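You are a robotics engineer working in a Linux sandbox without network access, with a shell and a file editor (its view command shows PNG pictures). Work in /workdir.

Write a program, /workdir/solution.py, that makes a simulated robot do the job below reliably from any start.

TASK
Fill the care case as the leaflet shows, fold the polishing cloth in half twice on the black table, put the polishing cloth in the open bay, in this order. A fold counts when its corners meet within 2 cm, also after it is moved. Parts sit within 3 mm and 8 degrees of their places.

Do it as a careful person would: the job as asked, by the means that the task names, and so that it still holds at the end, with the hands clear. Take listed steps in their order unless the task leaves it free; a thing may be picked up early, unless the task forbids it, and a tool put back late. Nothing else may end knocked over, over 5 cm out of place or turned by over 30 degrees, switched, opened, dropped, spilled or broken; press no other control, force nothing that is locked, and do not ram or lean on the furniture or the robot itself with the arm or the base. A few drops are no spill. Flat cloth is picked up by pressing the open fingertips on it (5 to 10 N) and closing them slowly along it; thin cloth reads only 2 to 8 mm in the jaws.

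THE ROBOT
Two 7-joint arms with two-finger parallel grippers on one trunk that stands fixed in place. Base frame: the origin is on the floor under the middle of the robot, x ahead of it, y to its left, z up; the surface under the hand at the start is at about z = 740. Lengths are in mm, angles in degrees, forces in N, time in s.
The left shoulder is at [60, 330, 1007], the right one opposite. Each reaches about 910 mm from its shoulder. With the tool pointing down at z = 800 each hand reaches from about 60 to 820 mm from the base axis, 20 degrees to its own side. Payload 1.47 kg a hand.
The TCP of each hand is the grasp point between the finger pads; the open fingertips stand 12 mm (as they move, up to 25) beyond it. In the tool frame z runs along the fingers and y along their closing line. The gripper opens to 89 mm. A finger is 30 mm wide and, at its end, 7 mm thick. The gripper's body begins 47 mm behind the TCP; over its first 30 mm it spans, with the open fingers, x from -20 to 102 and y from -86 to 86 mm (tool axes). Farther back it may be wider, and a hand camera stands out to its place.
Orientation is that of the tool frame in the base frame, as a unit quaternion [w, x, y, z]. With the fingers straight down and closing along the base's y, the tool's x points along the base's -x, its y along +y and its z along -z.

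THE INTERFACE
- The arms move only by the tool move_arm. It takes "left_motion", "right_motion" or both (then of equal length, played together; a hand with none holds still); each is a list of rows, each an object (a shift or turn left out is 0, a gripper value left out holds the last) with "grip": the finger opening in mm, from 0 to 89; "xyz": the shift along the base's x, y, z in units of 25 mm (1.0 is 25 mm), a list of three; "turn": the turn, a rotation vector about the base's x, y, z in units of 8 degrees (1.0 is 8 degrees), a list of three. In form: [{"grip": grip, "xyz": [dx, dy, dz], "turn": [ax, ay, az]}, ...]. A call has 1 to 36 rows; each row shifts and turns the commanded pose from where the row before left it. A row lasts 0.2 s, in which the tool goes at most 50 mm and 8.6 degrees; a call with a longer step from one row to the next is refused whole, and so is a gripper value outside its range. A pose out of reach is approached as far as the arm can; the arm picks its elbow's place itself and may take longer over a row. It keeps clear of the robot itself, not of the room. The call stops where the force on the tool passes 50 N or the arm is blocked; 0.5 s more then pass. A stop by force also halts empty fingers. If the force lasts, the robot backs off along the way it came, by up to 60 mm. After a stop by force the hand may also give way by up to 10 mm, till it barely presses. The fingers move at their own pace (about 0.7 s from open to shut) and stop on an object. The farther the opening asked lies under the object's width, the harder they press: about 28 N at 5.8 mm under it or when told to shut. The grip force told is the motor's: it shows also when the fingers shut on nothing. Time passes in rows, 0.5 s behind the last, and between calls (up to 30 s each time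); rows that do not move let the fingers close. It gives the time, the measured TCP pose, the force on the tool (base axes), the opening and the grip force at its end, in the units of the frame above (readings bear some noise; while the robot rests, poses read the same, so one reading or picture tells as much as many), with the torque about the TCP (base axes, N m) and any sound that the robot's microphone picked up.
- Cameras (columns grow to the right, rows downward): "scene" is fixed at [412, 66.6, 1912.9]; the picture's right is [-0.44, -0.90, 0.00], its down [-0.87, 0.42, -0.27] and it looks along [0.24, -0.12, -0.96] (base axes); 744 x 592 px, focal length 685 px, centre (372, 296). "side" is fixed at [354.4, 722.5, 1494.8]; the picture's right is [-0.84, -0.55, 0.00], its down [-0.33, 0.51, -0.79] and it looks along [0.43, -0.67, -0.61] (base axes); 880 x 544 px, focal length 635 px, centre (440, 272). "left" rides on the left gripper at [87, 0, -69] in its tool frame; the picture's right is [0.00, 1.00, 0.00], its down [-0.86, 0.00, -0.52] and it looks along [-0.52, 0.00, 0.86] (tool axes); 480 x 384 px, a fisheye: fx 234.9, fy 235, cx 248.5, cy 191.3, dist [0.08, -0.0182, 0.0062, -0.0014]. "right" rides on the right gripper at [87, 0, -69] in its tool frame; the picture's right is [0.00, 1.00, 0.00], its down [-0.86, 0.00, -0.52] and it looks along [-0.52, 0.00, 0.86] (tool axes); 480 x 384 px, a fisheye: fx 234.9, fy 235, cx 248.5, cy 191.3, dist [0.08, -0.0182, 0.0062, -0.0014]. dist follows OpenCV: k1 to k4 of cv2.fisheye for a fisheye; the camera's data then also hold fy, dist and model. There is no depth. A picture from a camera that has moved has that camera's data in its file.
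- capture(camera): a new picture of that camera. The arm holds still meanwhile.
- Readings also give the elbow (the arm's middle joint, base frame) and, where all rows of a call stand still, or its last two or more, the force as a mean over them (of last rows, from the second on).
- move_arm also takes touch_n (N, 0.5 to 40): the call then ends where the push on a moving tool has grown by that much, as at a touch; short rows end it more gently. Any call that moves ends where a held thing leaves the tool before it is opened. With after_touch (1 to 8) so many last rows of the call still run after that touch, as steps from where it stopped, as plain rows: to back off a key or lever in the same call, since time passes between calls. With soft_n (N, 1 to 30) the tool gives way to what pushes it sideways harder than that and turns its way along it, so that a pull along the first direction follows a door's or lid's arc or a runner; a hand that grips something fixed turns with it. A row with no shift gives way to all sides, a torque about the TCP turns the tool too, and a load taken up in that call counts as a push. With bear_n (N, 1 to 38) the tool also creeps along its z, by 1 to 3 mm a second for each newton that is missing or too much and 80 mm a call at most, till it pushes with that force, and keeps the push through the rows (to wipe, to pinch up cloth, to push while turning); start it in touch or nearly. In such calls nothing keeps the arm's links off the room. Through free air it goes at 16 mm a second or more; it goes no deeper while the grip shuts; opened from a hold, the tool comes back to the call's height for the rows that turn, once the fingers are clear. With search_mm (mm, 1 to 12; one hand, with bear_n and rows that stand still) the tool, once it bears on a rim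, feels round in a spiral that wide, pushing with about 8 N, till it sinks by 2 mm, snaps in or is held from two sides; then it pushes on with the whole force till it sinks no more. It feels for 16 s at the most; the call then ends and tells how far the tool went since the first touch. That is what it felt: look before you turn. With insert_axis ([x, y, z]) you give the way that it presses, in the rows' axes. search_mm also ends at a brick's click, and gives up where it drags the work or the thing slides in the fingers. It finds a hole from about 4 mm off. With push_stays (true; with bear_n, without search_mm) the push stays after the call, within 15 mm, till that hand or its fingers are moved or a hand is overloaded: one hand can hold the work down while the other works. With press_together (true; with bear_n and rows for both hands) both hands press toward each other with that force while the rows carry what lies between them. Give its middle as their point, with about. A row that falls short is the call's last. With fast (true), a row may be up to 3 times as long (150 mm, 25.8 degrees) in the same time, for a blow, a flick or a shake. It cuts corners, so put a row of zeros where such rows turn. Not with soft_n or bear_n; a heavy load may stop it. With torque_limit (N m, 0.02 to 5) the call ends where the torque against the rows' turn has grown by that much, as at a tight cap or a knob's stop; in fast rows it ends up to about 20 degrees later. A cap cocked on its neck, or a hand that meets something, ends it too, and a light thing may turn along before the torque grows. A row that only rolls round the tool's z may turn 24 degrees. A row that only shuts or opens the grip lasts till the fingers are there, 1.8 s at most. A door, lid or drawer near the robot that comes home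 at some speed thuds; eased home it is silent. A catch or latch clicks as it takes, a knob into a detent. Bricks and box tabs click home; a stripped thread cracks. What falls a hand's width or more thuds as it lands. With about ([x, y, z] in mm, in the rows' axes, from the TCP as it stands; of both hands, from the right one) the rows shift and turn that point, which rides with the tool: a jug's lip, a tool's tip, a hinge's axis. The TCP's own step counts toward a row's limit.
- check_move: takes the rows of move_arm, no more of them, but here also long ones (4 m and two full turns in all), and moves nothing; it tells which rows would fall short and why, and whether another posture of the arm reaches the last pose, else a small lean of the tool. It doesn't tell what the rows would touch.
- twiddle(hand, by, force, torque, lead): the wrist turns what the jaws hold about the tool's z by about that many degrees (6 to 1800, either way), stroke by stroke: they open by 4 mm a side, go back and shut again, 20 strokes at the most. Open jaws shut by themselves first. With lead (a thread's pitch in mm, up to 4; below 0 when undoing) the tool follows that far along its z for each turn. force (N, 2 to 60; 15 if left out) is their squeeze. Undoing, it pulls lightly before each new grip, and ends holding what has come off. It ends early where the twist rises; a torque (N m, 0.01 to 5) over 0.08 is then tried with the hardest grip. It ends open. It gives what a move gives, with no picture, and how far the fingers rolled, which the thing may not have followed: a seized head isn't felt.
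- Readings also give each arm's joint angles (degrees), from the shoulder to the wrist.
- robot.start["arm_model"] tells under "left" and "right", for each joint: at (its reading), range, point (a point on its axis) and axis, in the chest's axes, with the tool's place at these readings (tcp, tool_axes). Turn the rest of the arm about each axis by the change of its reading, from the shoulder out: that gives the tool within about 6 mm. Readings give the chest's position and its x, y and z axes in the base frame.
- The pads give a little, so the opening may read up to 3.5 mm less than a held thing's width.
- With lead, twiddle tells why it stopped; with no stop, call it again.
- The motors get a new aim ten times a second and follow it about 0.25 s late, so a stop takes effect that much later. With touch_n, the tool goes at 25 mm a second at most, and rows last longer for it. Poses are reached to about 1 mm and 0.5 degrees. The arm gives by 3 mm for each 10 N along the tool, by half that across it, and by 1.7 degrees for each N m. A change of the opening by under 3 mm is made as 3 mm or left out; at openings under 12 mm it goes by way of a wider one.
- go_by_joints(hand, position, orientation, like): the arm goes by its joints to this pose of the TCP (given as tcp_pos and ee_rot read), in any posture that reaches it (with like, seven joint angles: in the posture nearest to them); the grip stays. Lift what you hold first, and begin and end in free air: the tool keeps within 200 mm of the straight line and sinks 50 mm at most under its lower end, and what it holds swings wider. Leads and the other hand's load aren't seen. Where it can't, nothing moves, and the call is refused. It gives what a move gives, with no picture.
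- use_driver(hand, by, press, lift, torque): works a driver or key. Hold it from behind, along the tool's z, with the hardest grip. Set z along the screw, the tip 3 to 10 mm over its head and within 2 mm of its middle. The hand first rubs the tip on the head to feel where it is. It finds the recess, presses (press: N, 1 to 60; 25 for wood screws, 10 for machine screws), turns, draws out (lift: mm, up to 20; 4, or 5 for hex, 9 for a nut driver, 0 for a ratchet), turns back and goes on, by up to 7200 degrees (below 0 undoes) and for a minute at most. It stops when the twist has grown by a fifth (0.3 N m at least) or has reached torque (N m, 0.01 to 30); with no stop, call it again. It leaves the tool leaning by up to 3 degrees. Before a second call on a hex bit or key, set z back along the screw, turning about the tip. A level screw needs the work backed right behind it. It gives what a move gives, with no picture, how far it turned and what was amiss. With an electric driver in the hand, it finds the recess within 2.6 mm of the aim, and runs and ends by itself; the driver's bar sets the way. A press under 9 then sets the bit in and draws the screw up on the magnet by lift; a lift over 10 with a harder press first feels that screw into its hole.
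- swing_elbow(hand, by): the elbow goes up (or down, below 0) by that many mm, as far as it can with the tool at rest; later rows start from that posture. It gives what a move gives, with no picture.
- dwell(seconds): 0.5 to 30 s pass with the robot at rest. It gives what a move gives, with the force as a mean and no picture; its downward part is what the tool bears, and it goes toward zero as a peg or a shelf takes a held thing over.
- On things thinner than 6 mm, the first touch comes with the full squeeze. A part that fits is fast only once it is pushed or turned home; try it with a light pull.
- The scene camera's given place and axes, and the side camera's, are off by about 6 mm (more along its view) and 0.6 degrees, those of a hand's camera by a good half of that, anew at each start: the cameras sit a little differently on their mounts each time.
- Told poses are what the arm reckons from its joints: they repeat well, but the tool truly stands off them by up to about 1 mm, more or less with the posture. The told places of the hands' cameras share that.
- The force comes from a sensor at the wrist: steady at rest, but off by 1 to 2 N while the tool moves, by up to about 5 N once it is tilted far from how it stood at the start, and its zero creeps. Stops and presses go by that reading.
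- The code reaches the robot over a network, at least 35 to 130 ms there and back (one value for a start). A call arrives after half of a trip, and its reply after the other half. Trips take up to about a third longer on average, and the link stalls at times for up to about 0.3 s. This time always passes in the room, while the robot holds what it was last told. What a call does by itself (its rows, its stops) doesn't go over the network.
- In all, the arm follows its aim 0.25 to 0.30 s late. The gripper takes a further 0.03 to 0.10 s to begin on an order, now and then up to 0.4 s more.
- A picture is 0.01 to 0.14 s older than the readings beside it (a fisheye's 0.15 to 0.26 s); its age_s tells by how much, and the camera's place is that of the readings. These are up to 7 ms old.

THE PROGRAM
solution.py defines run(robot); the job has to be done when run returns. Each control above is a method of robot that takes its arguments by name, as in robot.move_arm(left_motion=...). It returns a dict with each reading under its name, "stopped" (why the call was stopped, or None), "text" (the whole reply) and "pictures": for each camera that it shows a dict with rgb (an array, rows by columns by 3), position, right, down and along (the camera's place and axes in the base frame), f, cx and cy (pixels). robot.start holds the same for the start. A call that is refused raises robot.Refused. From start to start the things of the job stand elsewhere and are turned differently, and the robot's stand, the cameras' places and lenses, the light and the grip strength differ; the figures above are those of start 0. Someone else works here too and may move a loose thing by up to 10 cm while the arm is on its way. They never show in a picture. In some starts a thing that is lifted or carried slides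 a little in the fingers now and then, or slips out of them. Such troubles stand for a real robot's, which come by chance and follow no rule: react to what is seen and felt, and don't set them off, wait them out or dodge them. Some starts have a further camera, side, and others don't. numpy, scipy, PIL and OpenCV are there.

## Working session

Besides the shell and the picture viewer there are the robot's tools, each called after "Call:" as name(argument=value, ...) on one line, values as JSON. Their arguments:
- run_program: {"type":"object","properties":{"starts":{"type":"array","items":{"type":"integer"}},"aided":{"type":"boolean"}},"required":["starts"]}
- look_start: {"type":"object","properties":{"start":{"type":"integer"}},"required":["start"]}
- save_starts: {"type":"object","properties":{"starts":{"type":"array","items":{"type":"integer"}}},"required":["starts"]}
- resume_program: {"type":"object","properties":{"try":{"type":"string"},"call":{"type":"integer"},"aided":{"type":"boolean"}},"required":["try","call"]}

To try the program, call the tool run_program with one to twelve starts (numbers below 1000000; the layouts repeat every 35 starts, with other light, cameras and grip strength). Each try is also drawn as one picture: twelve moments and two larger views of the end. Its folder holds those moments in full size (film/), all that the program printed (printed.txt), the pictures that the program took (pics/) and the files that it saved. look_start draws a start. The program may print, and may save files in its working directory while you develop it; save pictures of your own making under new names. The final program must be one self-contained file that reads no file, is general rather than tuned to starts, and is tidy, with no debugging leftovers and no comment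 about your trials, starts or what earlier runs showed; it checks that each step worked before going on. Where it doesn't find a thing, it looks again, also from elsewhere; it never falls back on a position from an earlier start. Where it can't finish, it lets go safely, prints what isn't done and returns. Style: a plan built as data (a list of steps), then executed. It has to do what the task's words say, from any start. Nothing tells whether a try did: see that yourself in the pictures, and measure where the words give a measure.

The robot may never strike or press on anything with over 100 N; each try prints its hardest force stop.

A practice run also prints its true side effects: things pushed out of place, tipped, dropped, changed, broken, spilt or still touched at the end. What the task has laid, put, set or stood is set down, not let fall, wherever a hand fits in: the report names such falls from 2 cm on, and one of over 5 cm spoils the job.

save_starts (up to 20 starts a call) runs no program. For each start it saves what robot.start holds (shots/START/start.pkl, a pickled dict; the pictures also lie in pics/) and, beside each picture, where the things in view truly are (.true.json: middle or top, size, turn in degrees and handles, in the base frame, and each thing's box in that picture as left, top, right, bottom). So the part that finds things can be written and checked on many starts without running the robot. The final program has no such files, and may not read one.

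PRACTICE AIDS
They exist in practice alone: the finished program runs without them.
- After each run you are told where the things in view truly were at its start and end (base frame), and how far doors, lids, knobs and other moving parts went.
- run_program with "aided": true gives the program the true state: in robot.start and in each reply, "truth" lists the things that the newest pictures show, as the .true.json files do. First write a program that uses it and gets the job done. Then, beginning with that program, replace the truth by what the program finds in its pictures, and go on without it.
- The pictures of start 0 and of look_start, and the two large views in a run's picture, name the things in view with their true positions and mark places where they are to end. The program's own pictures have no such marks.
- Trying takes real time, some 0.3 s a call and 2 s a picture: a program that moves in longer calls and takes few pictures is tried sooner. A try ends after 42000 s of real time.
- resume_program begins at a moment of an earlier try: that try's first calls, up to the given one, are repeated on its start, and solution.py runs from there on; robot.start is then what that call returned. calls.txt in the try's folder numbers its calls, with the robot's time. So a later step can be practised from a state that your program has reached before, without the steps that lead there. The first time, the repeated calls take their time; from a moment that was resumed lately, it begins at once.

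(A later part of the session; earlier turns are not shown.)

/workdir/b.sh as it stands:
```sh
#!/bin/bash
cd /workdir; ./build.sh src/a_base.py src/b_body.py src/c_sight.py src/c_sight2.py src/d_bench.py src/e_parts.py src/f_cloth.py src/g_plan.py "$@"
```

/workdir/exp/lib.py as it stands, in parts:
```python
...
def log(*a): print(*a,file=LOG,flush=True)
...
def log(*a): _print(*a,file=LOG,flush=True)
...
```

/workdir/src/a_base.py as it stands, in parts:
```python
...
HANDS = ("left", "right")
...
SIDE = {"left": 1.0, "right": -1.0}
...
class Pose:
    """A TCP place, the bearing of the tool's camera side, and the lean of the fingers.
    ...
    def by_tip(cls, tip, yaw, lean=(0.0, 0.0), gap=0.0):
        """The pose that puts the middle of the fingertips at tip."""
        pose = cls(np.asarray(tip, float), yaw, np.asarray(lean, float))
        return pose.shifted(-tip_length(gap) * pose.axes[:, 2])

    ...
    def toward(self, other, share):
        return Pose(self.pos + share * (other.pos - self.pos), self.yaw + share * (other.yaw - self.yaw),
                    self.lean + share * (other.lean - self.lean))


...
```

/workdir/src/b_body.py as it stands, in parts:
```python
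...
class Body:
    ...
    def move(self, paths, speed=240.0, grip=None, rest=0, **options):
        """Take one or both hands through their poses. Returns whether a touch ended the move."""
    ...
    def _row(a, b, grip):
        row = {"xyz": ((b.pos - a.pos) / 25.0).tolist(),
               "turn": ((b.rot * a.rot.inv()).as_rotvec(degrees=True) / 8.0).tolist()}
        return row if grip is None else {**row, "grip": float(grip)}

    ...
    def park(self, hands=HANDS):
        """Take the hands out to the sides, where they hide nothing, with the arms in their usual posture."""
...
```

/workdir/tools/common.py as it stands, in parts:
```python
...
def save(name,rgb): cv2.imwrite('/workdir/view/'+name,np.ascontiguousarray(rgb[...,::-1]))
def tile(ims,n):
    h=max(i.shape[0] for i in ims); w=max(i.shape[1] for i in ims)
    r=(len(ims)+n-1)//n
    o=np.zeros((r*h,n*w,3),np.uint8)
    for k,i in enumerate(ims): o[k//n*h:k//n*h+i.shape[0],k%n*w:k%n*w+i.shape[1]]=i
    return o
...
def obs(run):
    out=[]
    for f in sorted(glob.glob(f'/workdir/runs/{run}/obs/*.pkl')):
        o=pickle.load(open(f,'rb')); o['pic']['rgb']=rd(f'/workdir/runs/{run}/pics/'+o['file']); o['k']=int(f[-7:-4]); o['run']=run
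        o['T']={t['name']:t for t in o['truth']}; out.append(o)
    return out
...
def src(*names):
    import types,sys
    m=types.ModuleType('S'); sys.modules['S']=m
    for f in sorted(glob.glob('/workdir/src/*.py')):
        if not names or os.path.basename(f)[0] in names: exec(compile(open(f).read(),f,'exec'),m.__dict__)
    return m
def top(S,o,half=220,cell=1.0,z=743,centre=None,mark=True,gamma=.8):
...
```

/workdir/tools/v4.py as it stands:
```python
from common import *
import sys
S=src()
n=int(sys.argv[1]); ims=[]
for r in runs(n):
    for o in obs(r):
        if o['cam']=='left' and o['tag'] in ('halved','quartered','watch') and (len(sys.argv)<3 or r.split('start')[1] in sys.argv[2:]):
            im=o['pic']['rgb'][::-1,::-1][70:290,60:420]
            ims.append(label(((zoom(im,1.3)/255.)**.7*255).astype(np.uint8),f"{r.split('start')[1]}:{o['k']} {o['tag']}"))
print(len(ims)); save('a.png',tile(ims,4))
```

View /workdir/view/a.png

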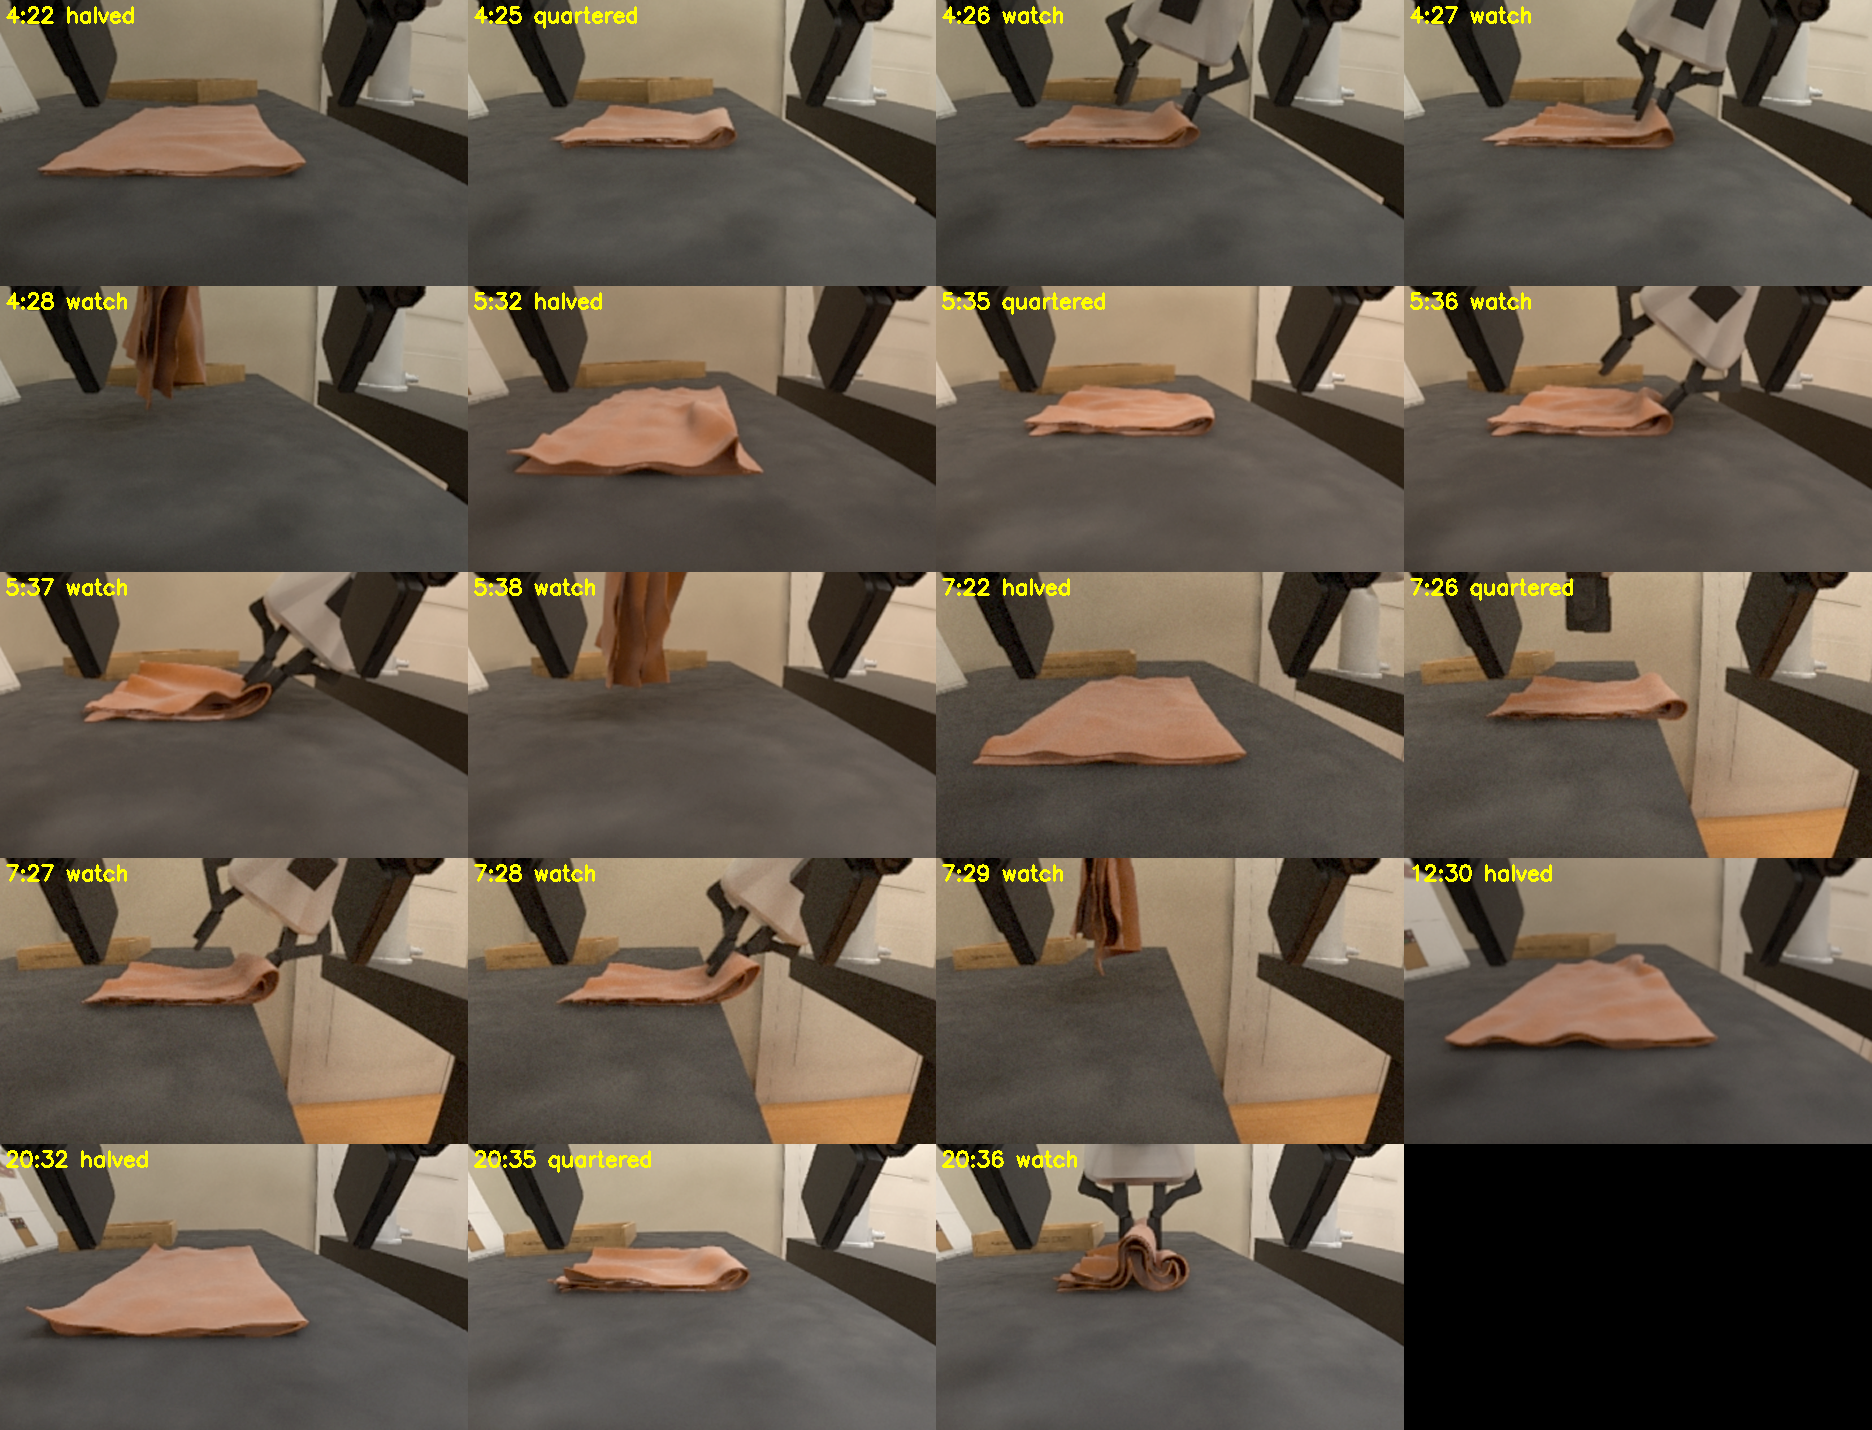

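```bash
cd /workdir/tools; cat > v5.py <<'EOF'
from common import *
import sys
S=src()
n=int(sys.argv[1]); ims=[]; half=int(os.environ.get('HALF',130)); cell=float(os.environ.get('CELL',.6))
for a in sys.argv[2:]:
    s,ks=a.split(':'); O={o['k']:o for o in obs(f'{n:03d}_start{s}')}
    for k in ks.split(','): ims.append(top(S,O[int(k)],half,cell,746))
save('a.png',tile(ims,int(os.environ.get('N',4))))
EOF
HALF=170 CELL=.75 python v5.py 20 4:21,23,24,29 5:31,33,34,39 7:21,23,24,30; grep -A14 '^TURNED' ../runs/020_start4/log.txt | sed -E 's/J\[[^]]*\]//g; s/\.0//g' | cut -c1-330
```

```text
TURNED True 4
PAIRS top-bottom [(69, [-1, 3, 3]), (90, [1, 4, 1])]
  [319.2 r1575] approach l [471.9,63,776.7] y94 l0 F[0.5,0,-0.6] g86  r [479.7,-62.4,778.2] y-86 l0 F[0.6,-0.3,0] g86   [[620, 90, 742], [324, 69, 744], [325, 66, 741], [619, 86, 741]] 0.51
  [320.3 r1580] approach l [472,62.4,756.6] y94 l1 F[0.9,-0.5,1.6] g86  r [479.9,-62.1,757.5] y-86 l0 F[0.8,-0.2,-0.1] g86   [[620, 90, 742], [324, 69, 744], [325, 66, 741], [619, 86, 741]] 0.51
  [321.3 r1591] trim l [471.6,63.2,756.9] y94 l0 F[0.7,-0.1,0.6] g86   [[619, 90, 742], [324, 68, 744], [325, 66, 741], [619, 86, 741]] 0.51
  [322.4 r1598] trim r [480.7,-60.9,757.7] y-86 l0 F[0.4,-0.6,-0.1] g86   [[619, 90, 742], [324, 68, 744], [325, 66, 741], [619, 86, 741]] 0.51
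  [328.2 r1683] pinch l [476.9,61.2,768.3] y94 l1 F[2.5,0.2,10.9] g9.7  r [483.7,-58.6,766.5] y-86 l1 F[-0.7,0.8,11] g4.1   [[585, 84, 743], [364, 67, 744], [362, 65, 741], [585, 81, 741]] 0.37
  [330.2 r1726] pinch l [471.4,62.8,779.6] y94 l0 F[0.4,-0.9,-0.1] g4.1  r [480.7,-60.4,781] y-86 l0 F[0.3,0.8,-0.4] g4.1   [[574, 85, 743], [354, 56, 744], [353, 54, 741], [573, 83, 741]] 0.37
PINCH [86, 11] [4.1, 4.1]
  [332.2 r1767] fold l [471.7,63.2,897.9] y94 l0 F[0.5,-1.6,-0.3] g4.1  r [481,-60.6,899.3] y-86 l0 F[0.4,1.3,-0.7] g4.1   [[489, 78, 768], [461, 63, 755], [456, 48, 741], [471, 72, 765]] 08
  [334.9 r1810] follow l [611.5,61.9,900.7] y90 l22 F[0.4,-0.7,-0.5] g4.1  r [611.5,-61.6,900.4] y-90 l22 F[0.2,0.3,-0.3] g3.6   [[636, 77, 776], [615, 64, 758], [617, 49, 743], [621, 72, 770]] 07
  [338.1 r1868] follow l [396.2,62,775.6] y90 l22 F[1.1,-0.8,1.6] g4.1  r [396.5,-62.3,774.9] y-90 l22 F[0.4,0.7,0.1] g4.1   [[511, 77, 745], [515, 69, 741], [534, 54, 743], [510, 75, 741]] 0.23
  [339.2 r1886] fold l [396.1,61.8,774.5] y90 l22 F[0.4,-0.2,-0.5] g26.5  r [396.5,-62.4,774.8] y-90 l22 F[0.4,0,0] g26   [[512, 77, 745], [515, 69, 741], [534, 54, 743], [511, 75, 741]] 0.24
  [340.9 r1905] follow l [370.7,62.3,842.9] y90 l22 F[0.5,-0.1,-0.4] g26.5  r [371.5,-61.8,843.2] y-90 l22 F[0.5,-0.4,-0.1] g26   [[512, 77, 745], [515, 69, 741], [534, 54, 743], [511, 75, 741]] 0.27
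  [342.3 r1909] rise l [371.3,62.3,923.4] y90 l22 F[0.6,-0.3,-0.4] g26   [[512, 77, 745], [515, 69, 741], [534, 54, 743], [511, 75, 741]] 0.27
```

View /workdir/view/a.png

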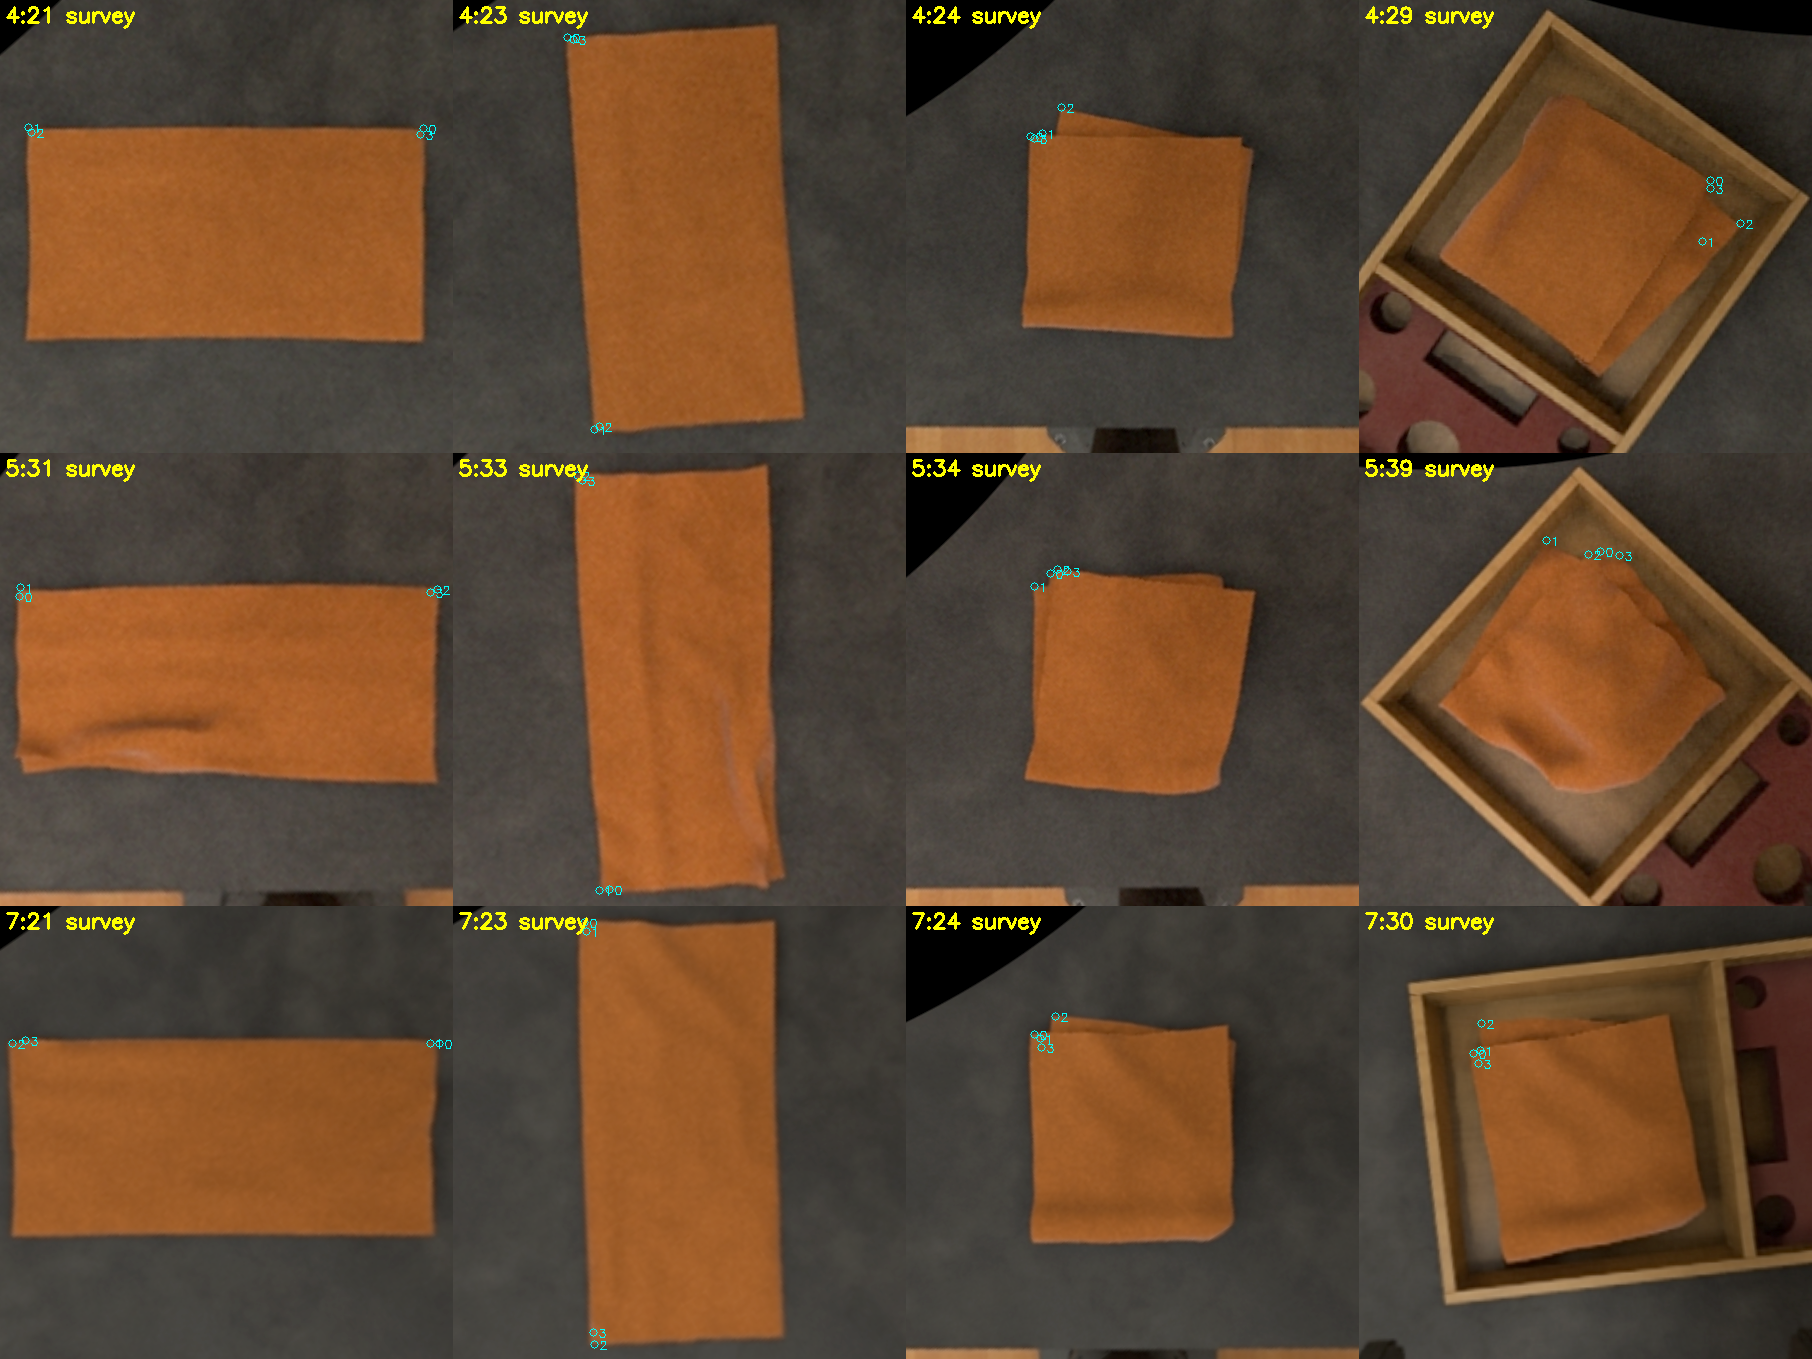

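```bash
cd /workdir/tools; cat > v6.py <<'EOF'
from common import *
import sys
S=src()
n=int(sys.argv[1]); ims=[]
for s in sys.argv[2:]:
    s,*k=s.split(':')
    O=[o for o in obs(f'{n:03d}_start{s}') if o['tag'] in('survey','take_second') and o['cam']=='right']
    a,b=(map(int,k[0].split('-')) if k else (0,12))
    ims+=[top(S,o,235,1.5,743) for o in O[a:b]]
save('a.png',tile(ims,6))
EOF
python v6.py 20 20:0-12 16:0-6 8:0-12
```

```text
(no output)
```

View /workdir/view/a.png

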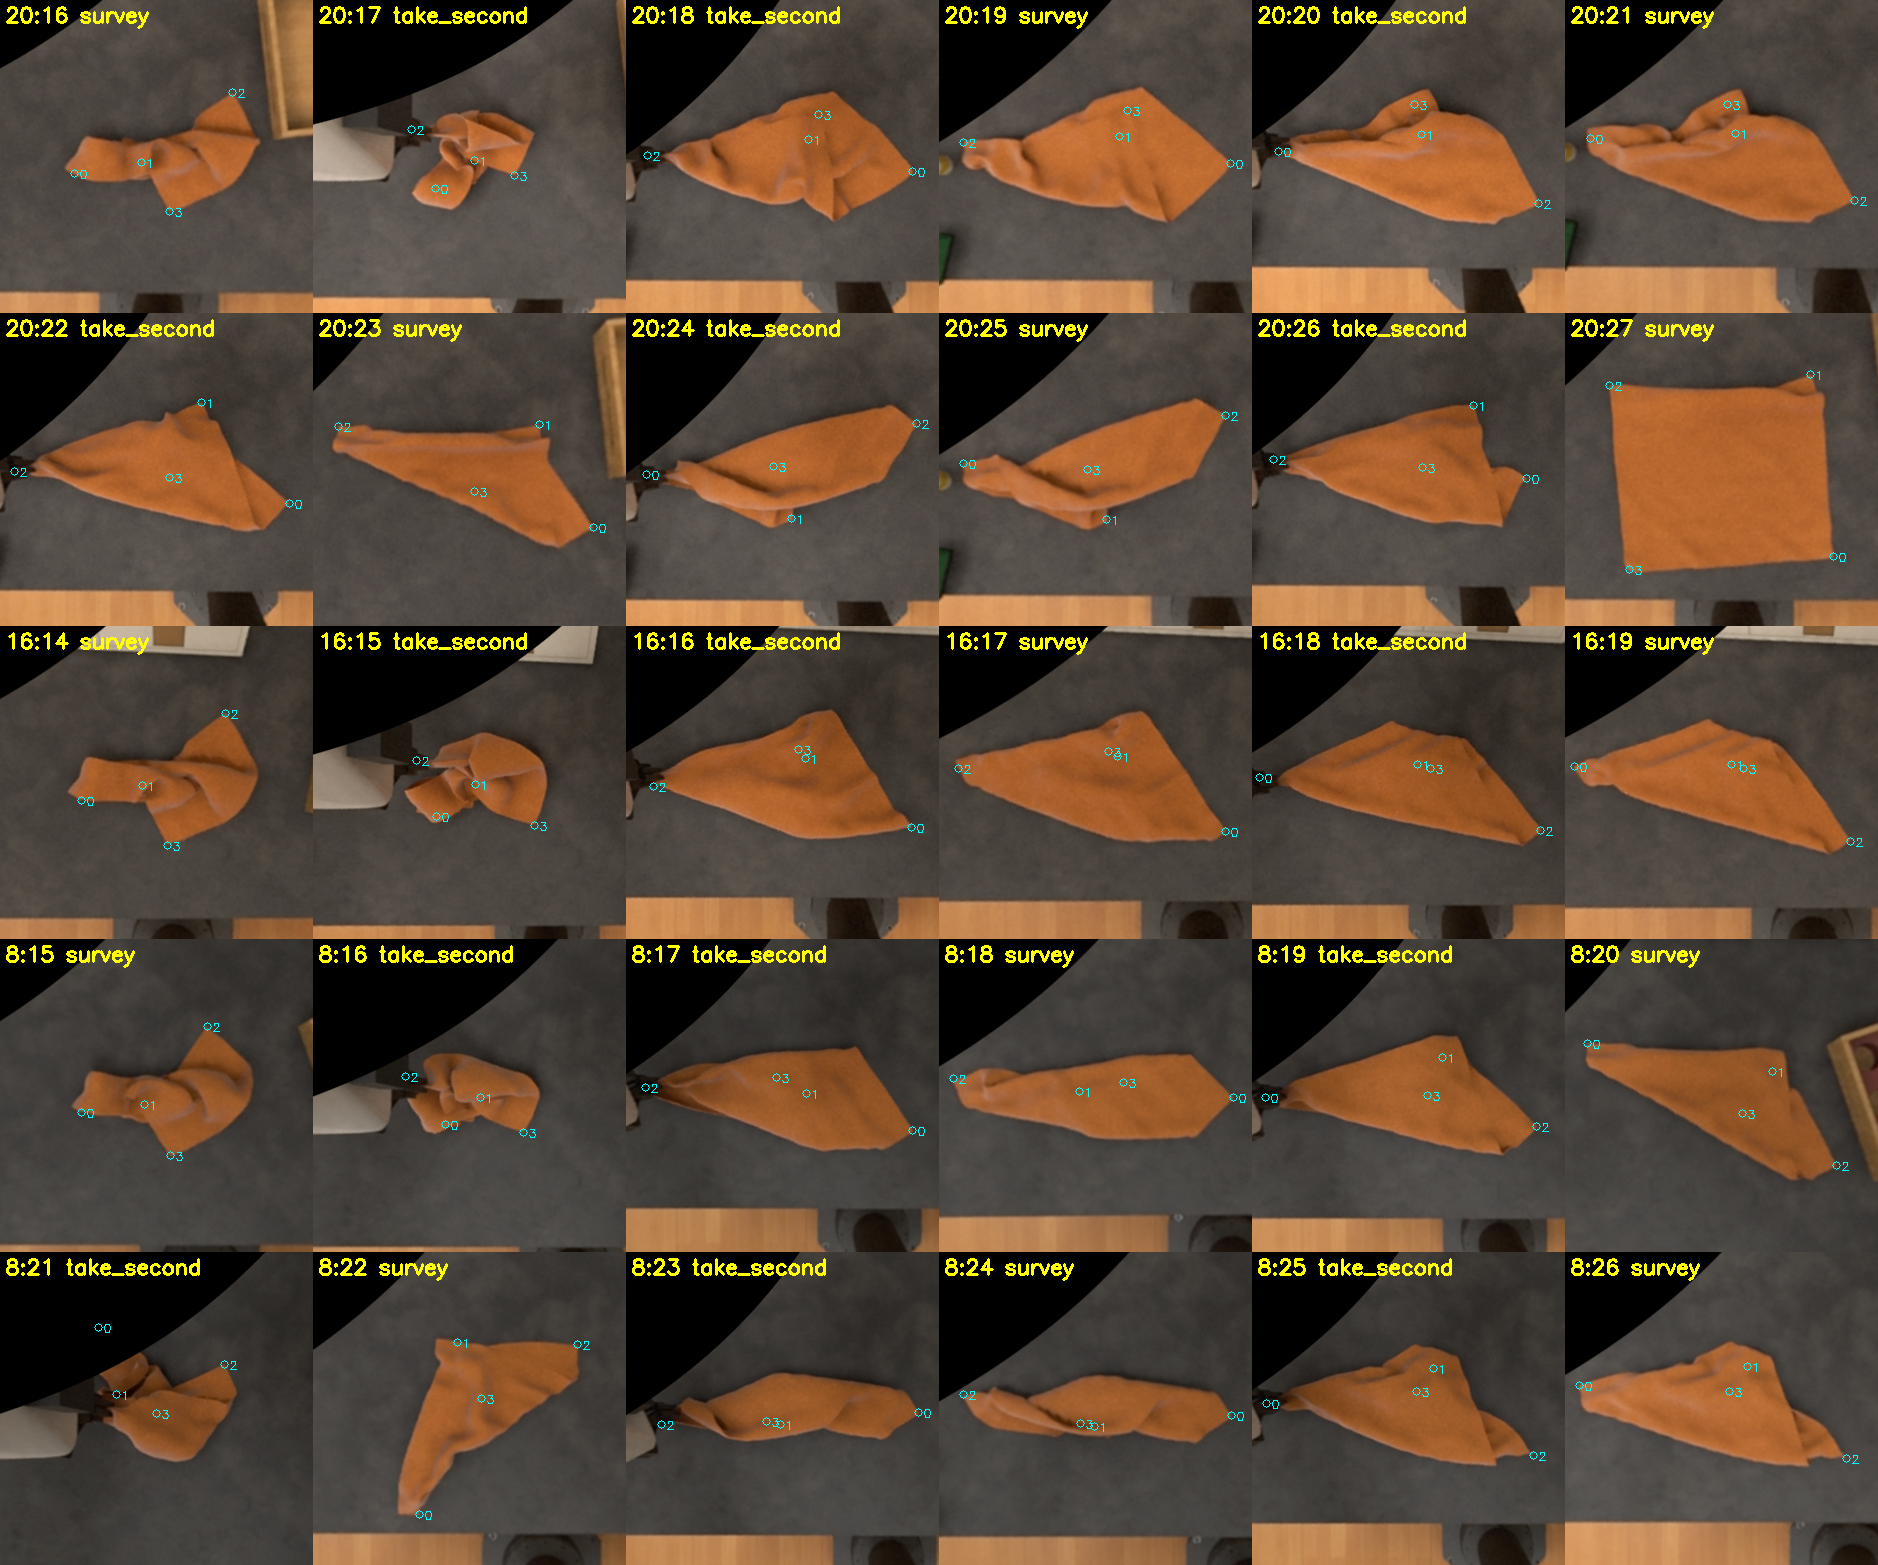

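```bash
cd /workdir
cat > exp/e11.py <<'EOF'
def experiment(B):
    B.verbose=False; B.park()
    for yc,half in ((0,60),(100,60),(200,60),(30,135),(150,135),(220,135)):
        try: B.move({h:Pose(np.array([430.,yc+SIDE[h]*half,830.]),SIDE[h]*90) for h in HANDS})
        except Trouble as e: log('pre',e)
        for x in (185,235,285,335):
            o=[]
            for lean in (15,25,35,45):
                P={h:Pose.by_tip([x,yc+SIDE[h]*half,745.],SIDE[h]*90,[lean,0.]) for h in HANDS}
                ps={h:[B.aim[h].toward(P[h],t) for t in np.linspace(0,1,9)] for h in HANDS}
                r=B.robot.check_move(**{h+'_motion':[B._row(a,b,None) for a,b in itertools.pairwise(ps[h])] for h in HANDS})
                log(yc,half,x,lean,r['text'].replace('\n',' | ')[:420])
EOF
./b.sh exp/lib.py exp/e11.py
```

```text
(no output)
```

Call:
run_program(starts=[0])

```text
start 0: the program ran to its end; ended at 23 s after 104 calls; force stops 0; side effects: none; picture: runs/021_start0/film.png
truly, at the start (base frame, mm): care case middle [758.0, -396.0, 760.0], turned 158.0 degrees; groove wash bottle middle [469.0, 211.0, 789.0], turned 116.0 degrees; stylus drops vial middle [594.0, 289.0, 770.0], turned -48.0 degrees; bubble level middle [817.0, 415.0, 756.0], turned 175.0 degrees; singles adapter middle [726.0, 257.0, 759.0], turned -72.0 degrees; tip putty pot middle [594.0, 40.0, 760.0], turned -169.0 degrees; groove brush middle [570.0, 207.0, 759.0], turned 5.0 degrees; polishing cloth middle [684.0, 67.0, 761.0], its own corners [[615.0, 151.0, 741.0], [677.0, 60.0, 741.0], [824.0, 16.0, 746.0], [610.0, 63.0, 743.0]], 24% lying open; black table top [800.0, -70.0, 740.0], turned -90.0 degrees; open bay top [781.0, -339.0, 748.0], turned 158.0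 degrees
truly, at the end (base frame, mm): care case middle [758.0, -396.0, 760.0], turned 158.0 degrees; groove wash bottle middle [447.0, 270.0, 757.0], turned -161.0 degrees; stylus drops vial middle [594.0, 289.0, 770.0], turned -48.0 degrees; bubble level middle [817.0, 415.0, 756.0], turned 175.0 degrees; singles adapter middle [726.0, 257.0, 759.0], turned -72.0 degrees; tip putty pot middle [594.0, 40.0, 760.0], turned -169.0 degrees; groove brush middle [570.0, 207.0, 759.0], turned 5.0 degrees; polishing cloth middle [684.0, 67.0, 761.0], its own corners [[615.0, 151.0, 741.0], [677.0, 60.0, 741.0], [824.0, 16.0, 746.0], [610.0, 63.0, 743.0]], 24% lying open; black table top [800.0, -70.0, 740.0], turned -90.0 degrees; open bay top [781.0, -339.0, 748.0], turned 158.0 degrees
```

```bash
cd /workdir; grep -v '^  ' runs/021_start0/log.txt | head -16 | cut -c1-400
```

```text
0 60 185 15 right hand would fall short: row 8 (row 8: the arm would meet the robot's body; short by 5.0 mm and 0.0 degrees; no clear posture reaches the last pose from here; it does with the tool turned by [-10.0, 11.0, -3.0] degrees about the base axes)
0 60 185 25 left hand would fall short: row 8 (row 8: the arm would meet the robot's body; short by 30.0 mm and 3.0 degrees; no clear posture reaches the last pose from here; it does with the tool turned by [0.0, 15.0, 0.0] degrees about the base axes) | right hand would fall short: row 8 (row 8: the arm would meet the robot's body; short by 33.0 mm and 3.0 degrees; no clear posture reaches the la
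0 60 185 35 left hand would fall short: row 7, 8 (row 7: the arm would meet the robot's body; short by 25.0 mm and 3.0 degrees; no clear posture reaches the last pose from here; it does with the tool turned by [0.0, 30.0, 0.0] degrees about the base axes) | right hand would fall short: row 7, 8 (row 7: the arm would meet the robot's body; short by 26.0 mm and 3.0 degrees; no clear posture reaches 
0 60 185 45 left hand would fall short: row 6, 7, 8 (row 6: the arm would meet the robot's body; short by 4.0 mm and 1.0 degrees; no clear posture reaches the last pose from here) | right hand would fall short: row 7, 8 (row 7: joint 1, 7 at its end (1 is at the shoulder); short by 23.0 mm and 4.0 degrees; no clear posture reaches the last pose from here)
0 60 235 15 every row is in reach
0 60 235 25 every row is in reach
0 60 235 35 every row is in reach
0 60 235 45 left hand would fall short: row 8 (row 8: joint 1 at its end (1 is at the shoulder); short by 7.0 mm and 1.0 degrees; no clear posture reaches the last pose from here) | right hand would fall short: row 8 (row 8: the arm would meet the robot's body; short by 9.0 mm and 2.0 degrees; no clear posture reaches the last pose from here)
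0 60 285 15 every row is in reach
0 60 285 25 every row is in reach
0 60 285 35 every row is in reach
0 60 285 45 every row is in reach
0 60 335 15 every row is in reach
0 60 335 25 every row is in reach
0 60 335 35 every row is in reach
0 60 335 45 every row is in reach
```

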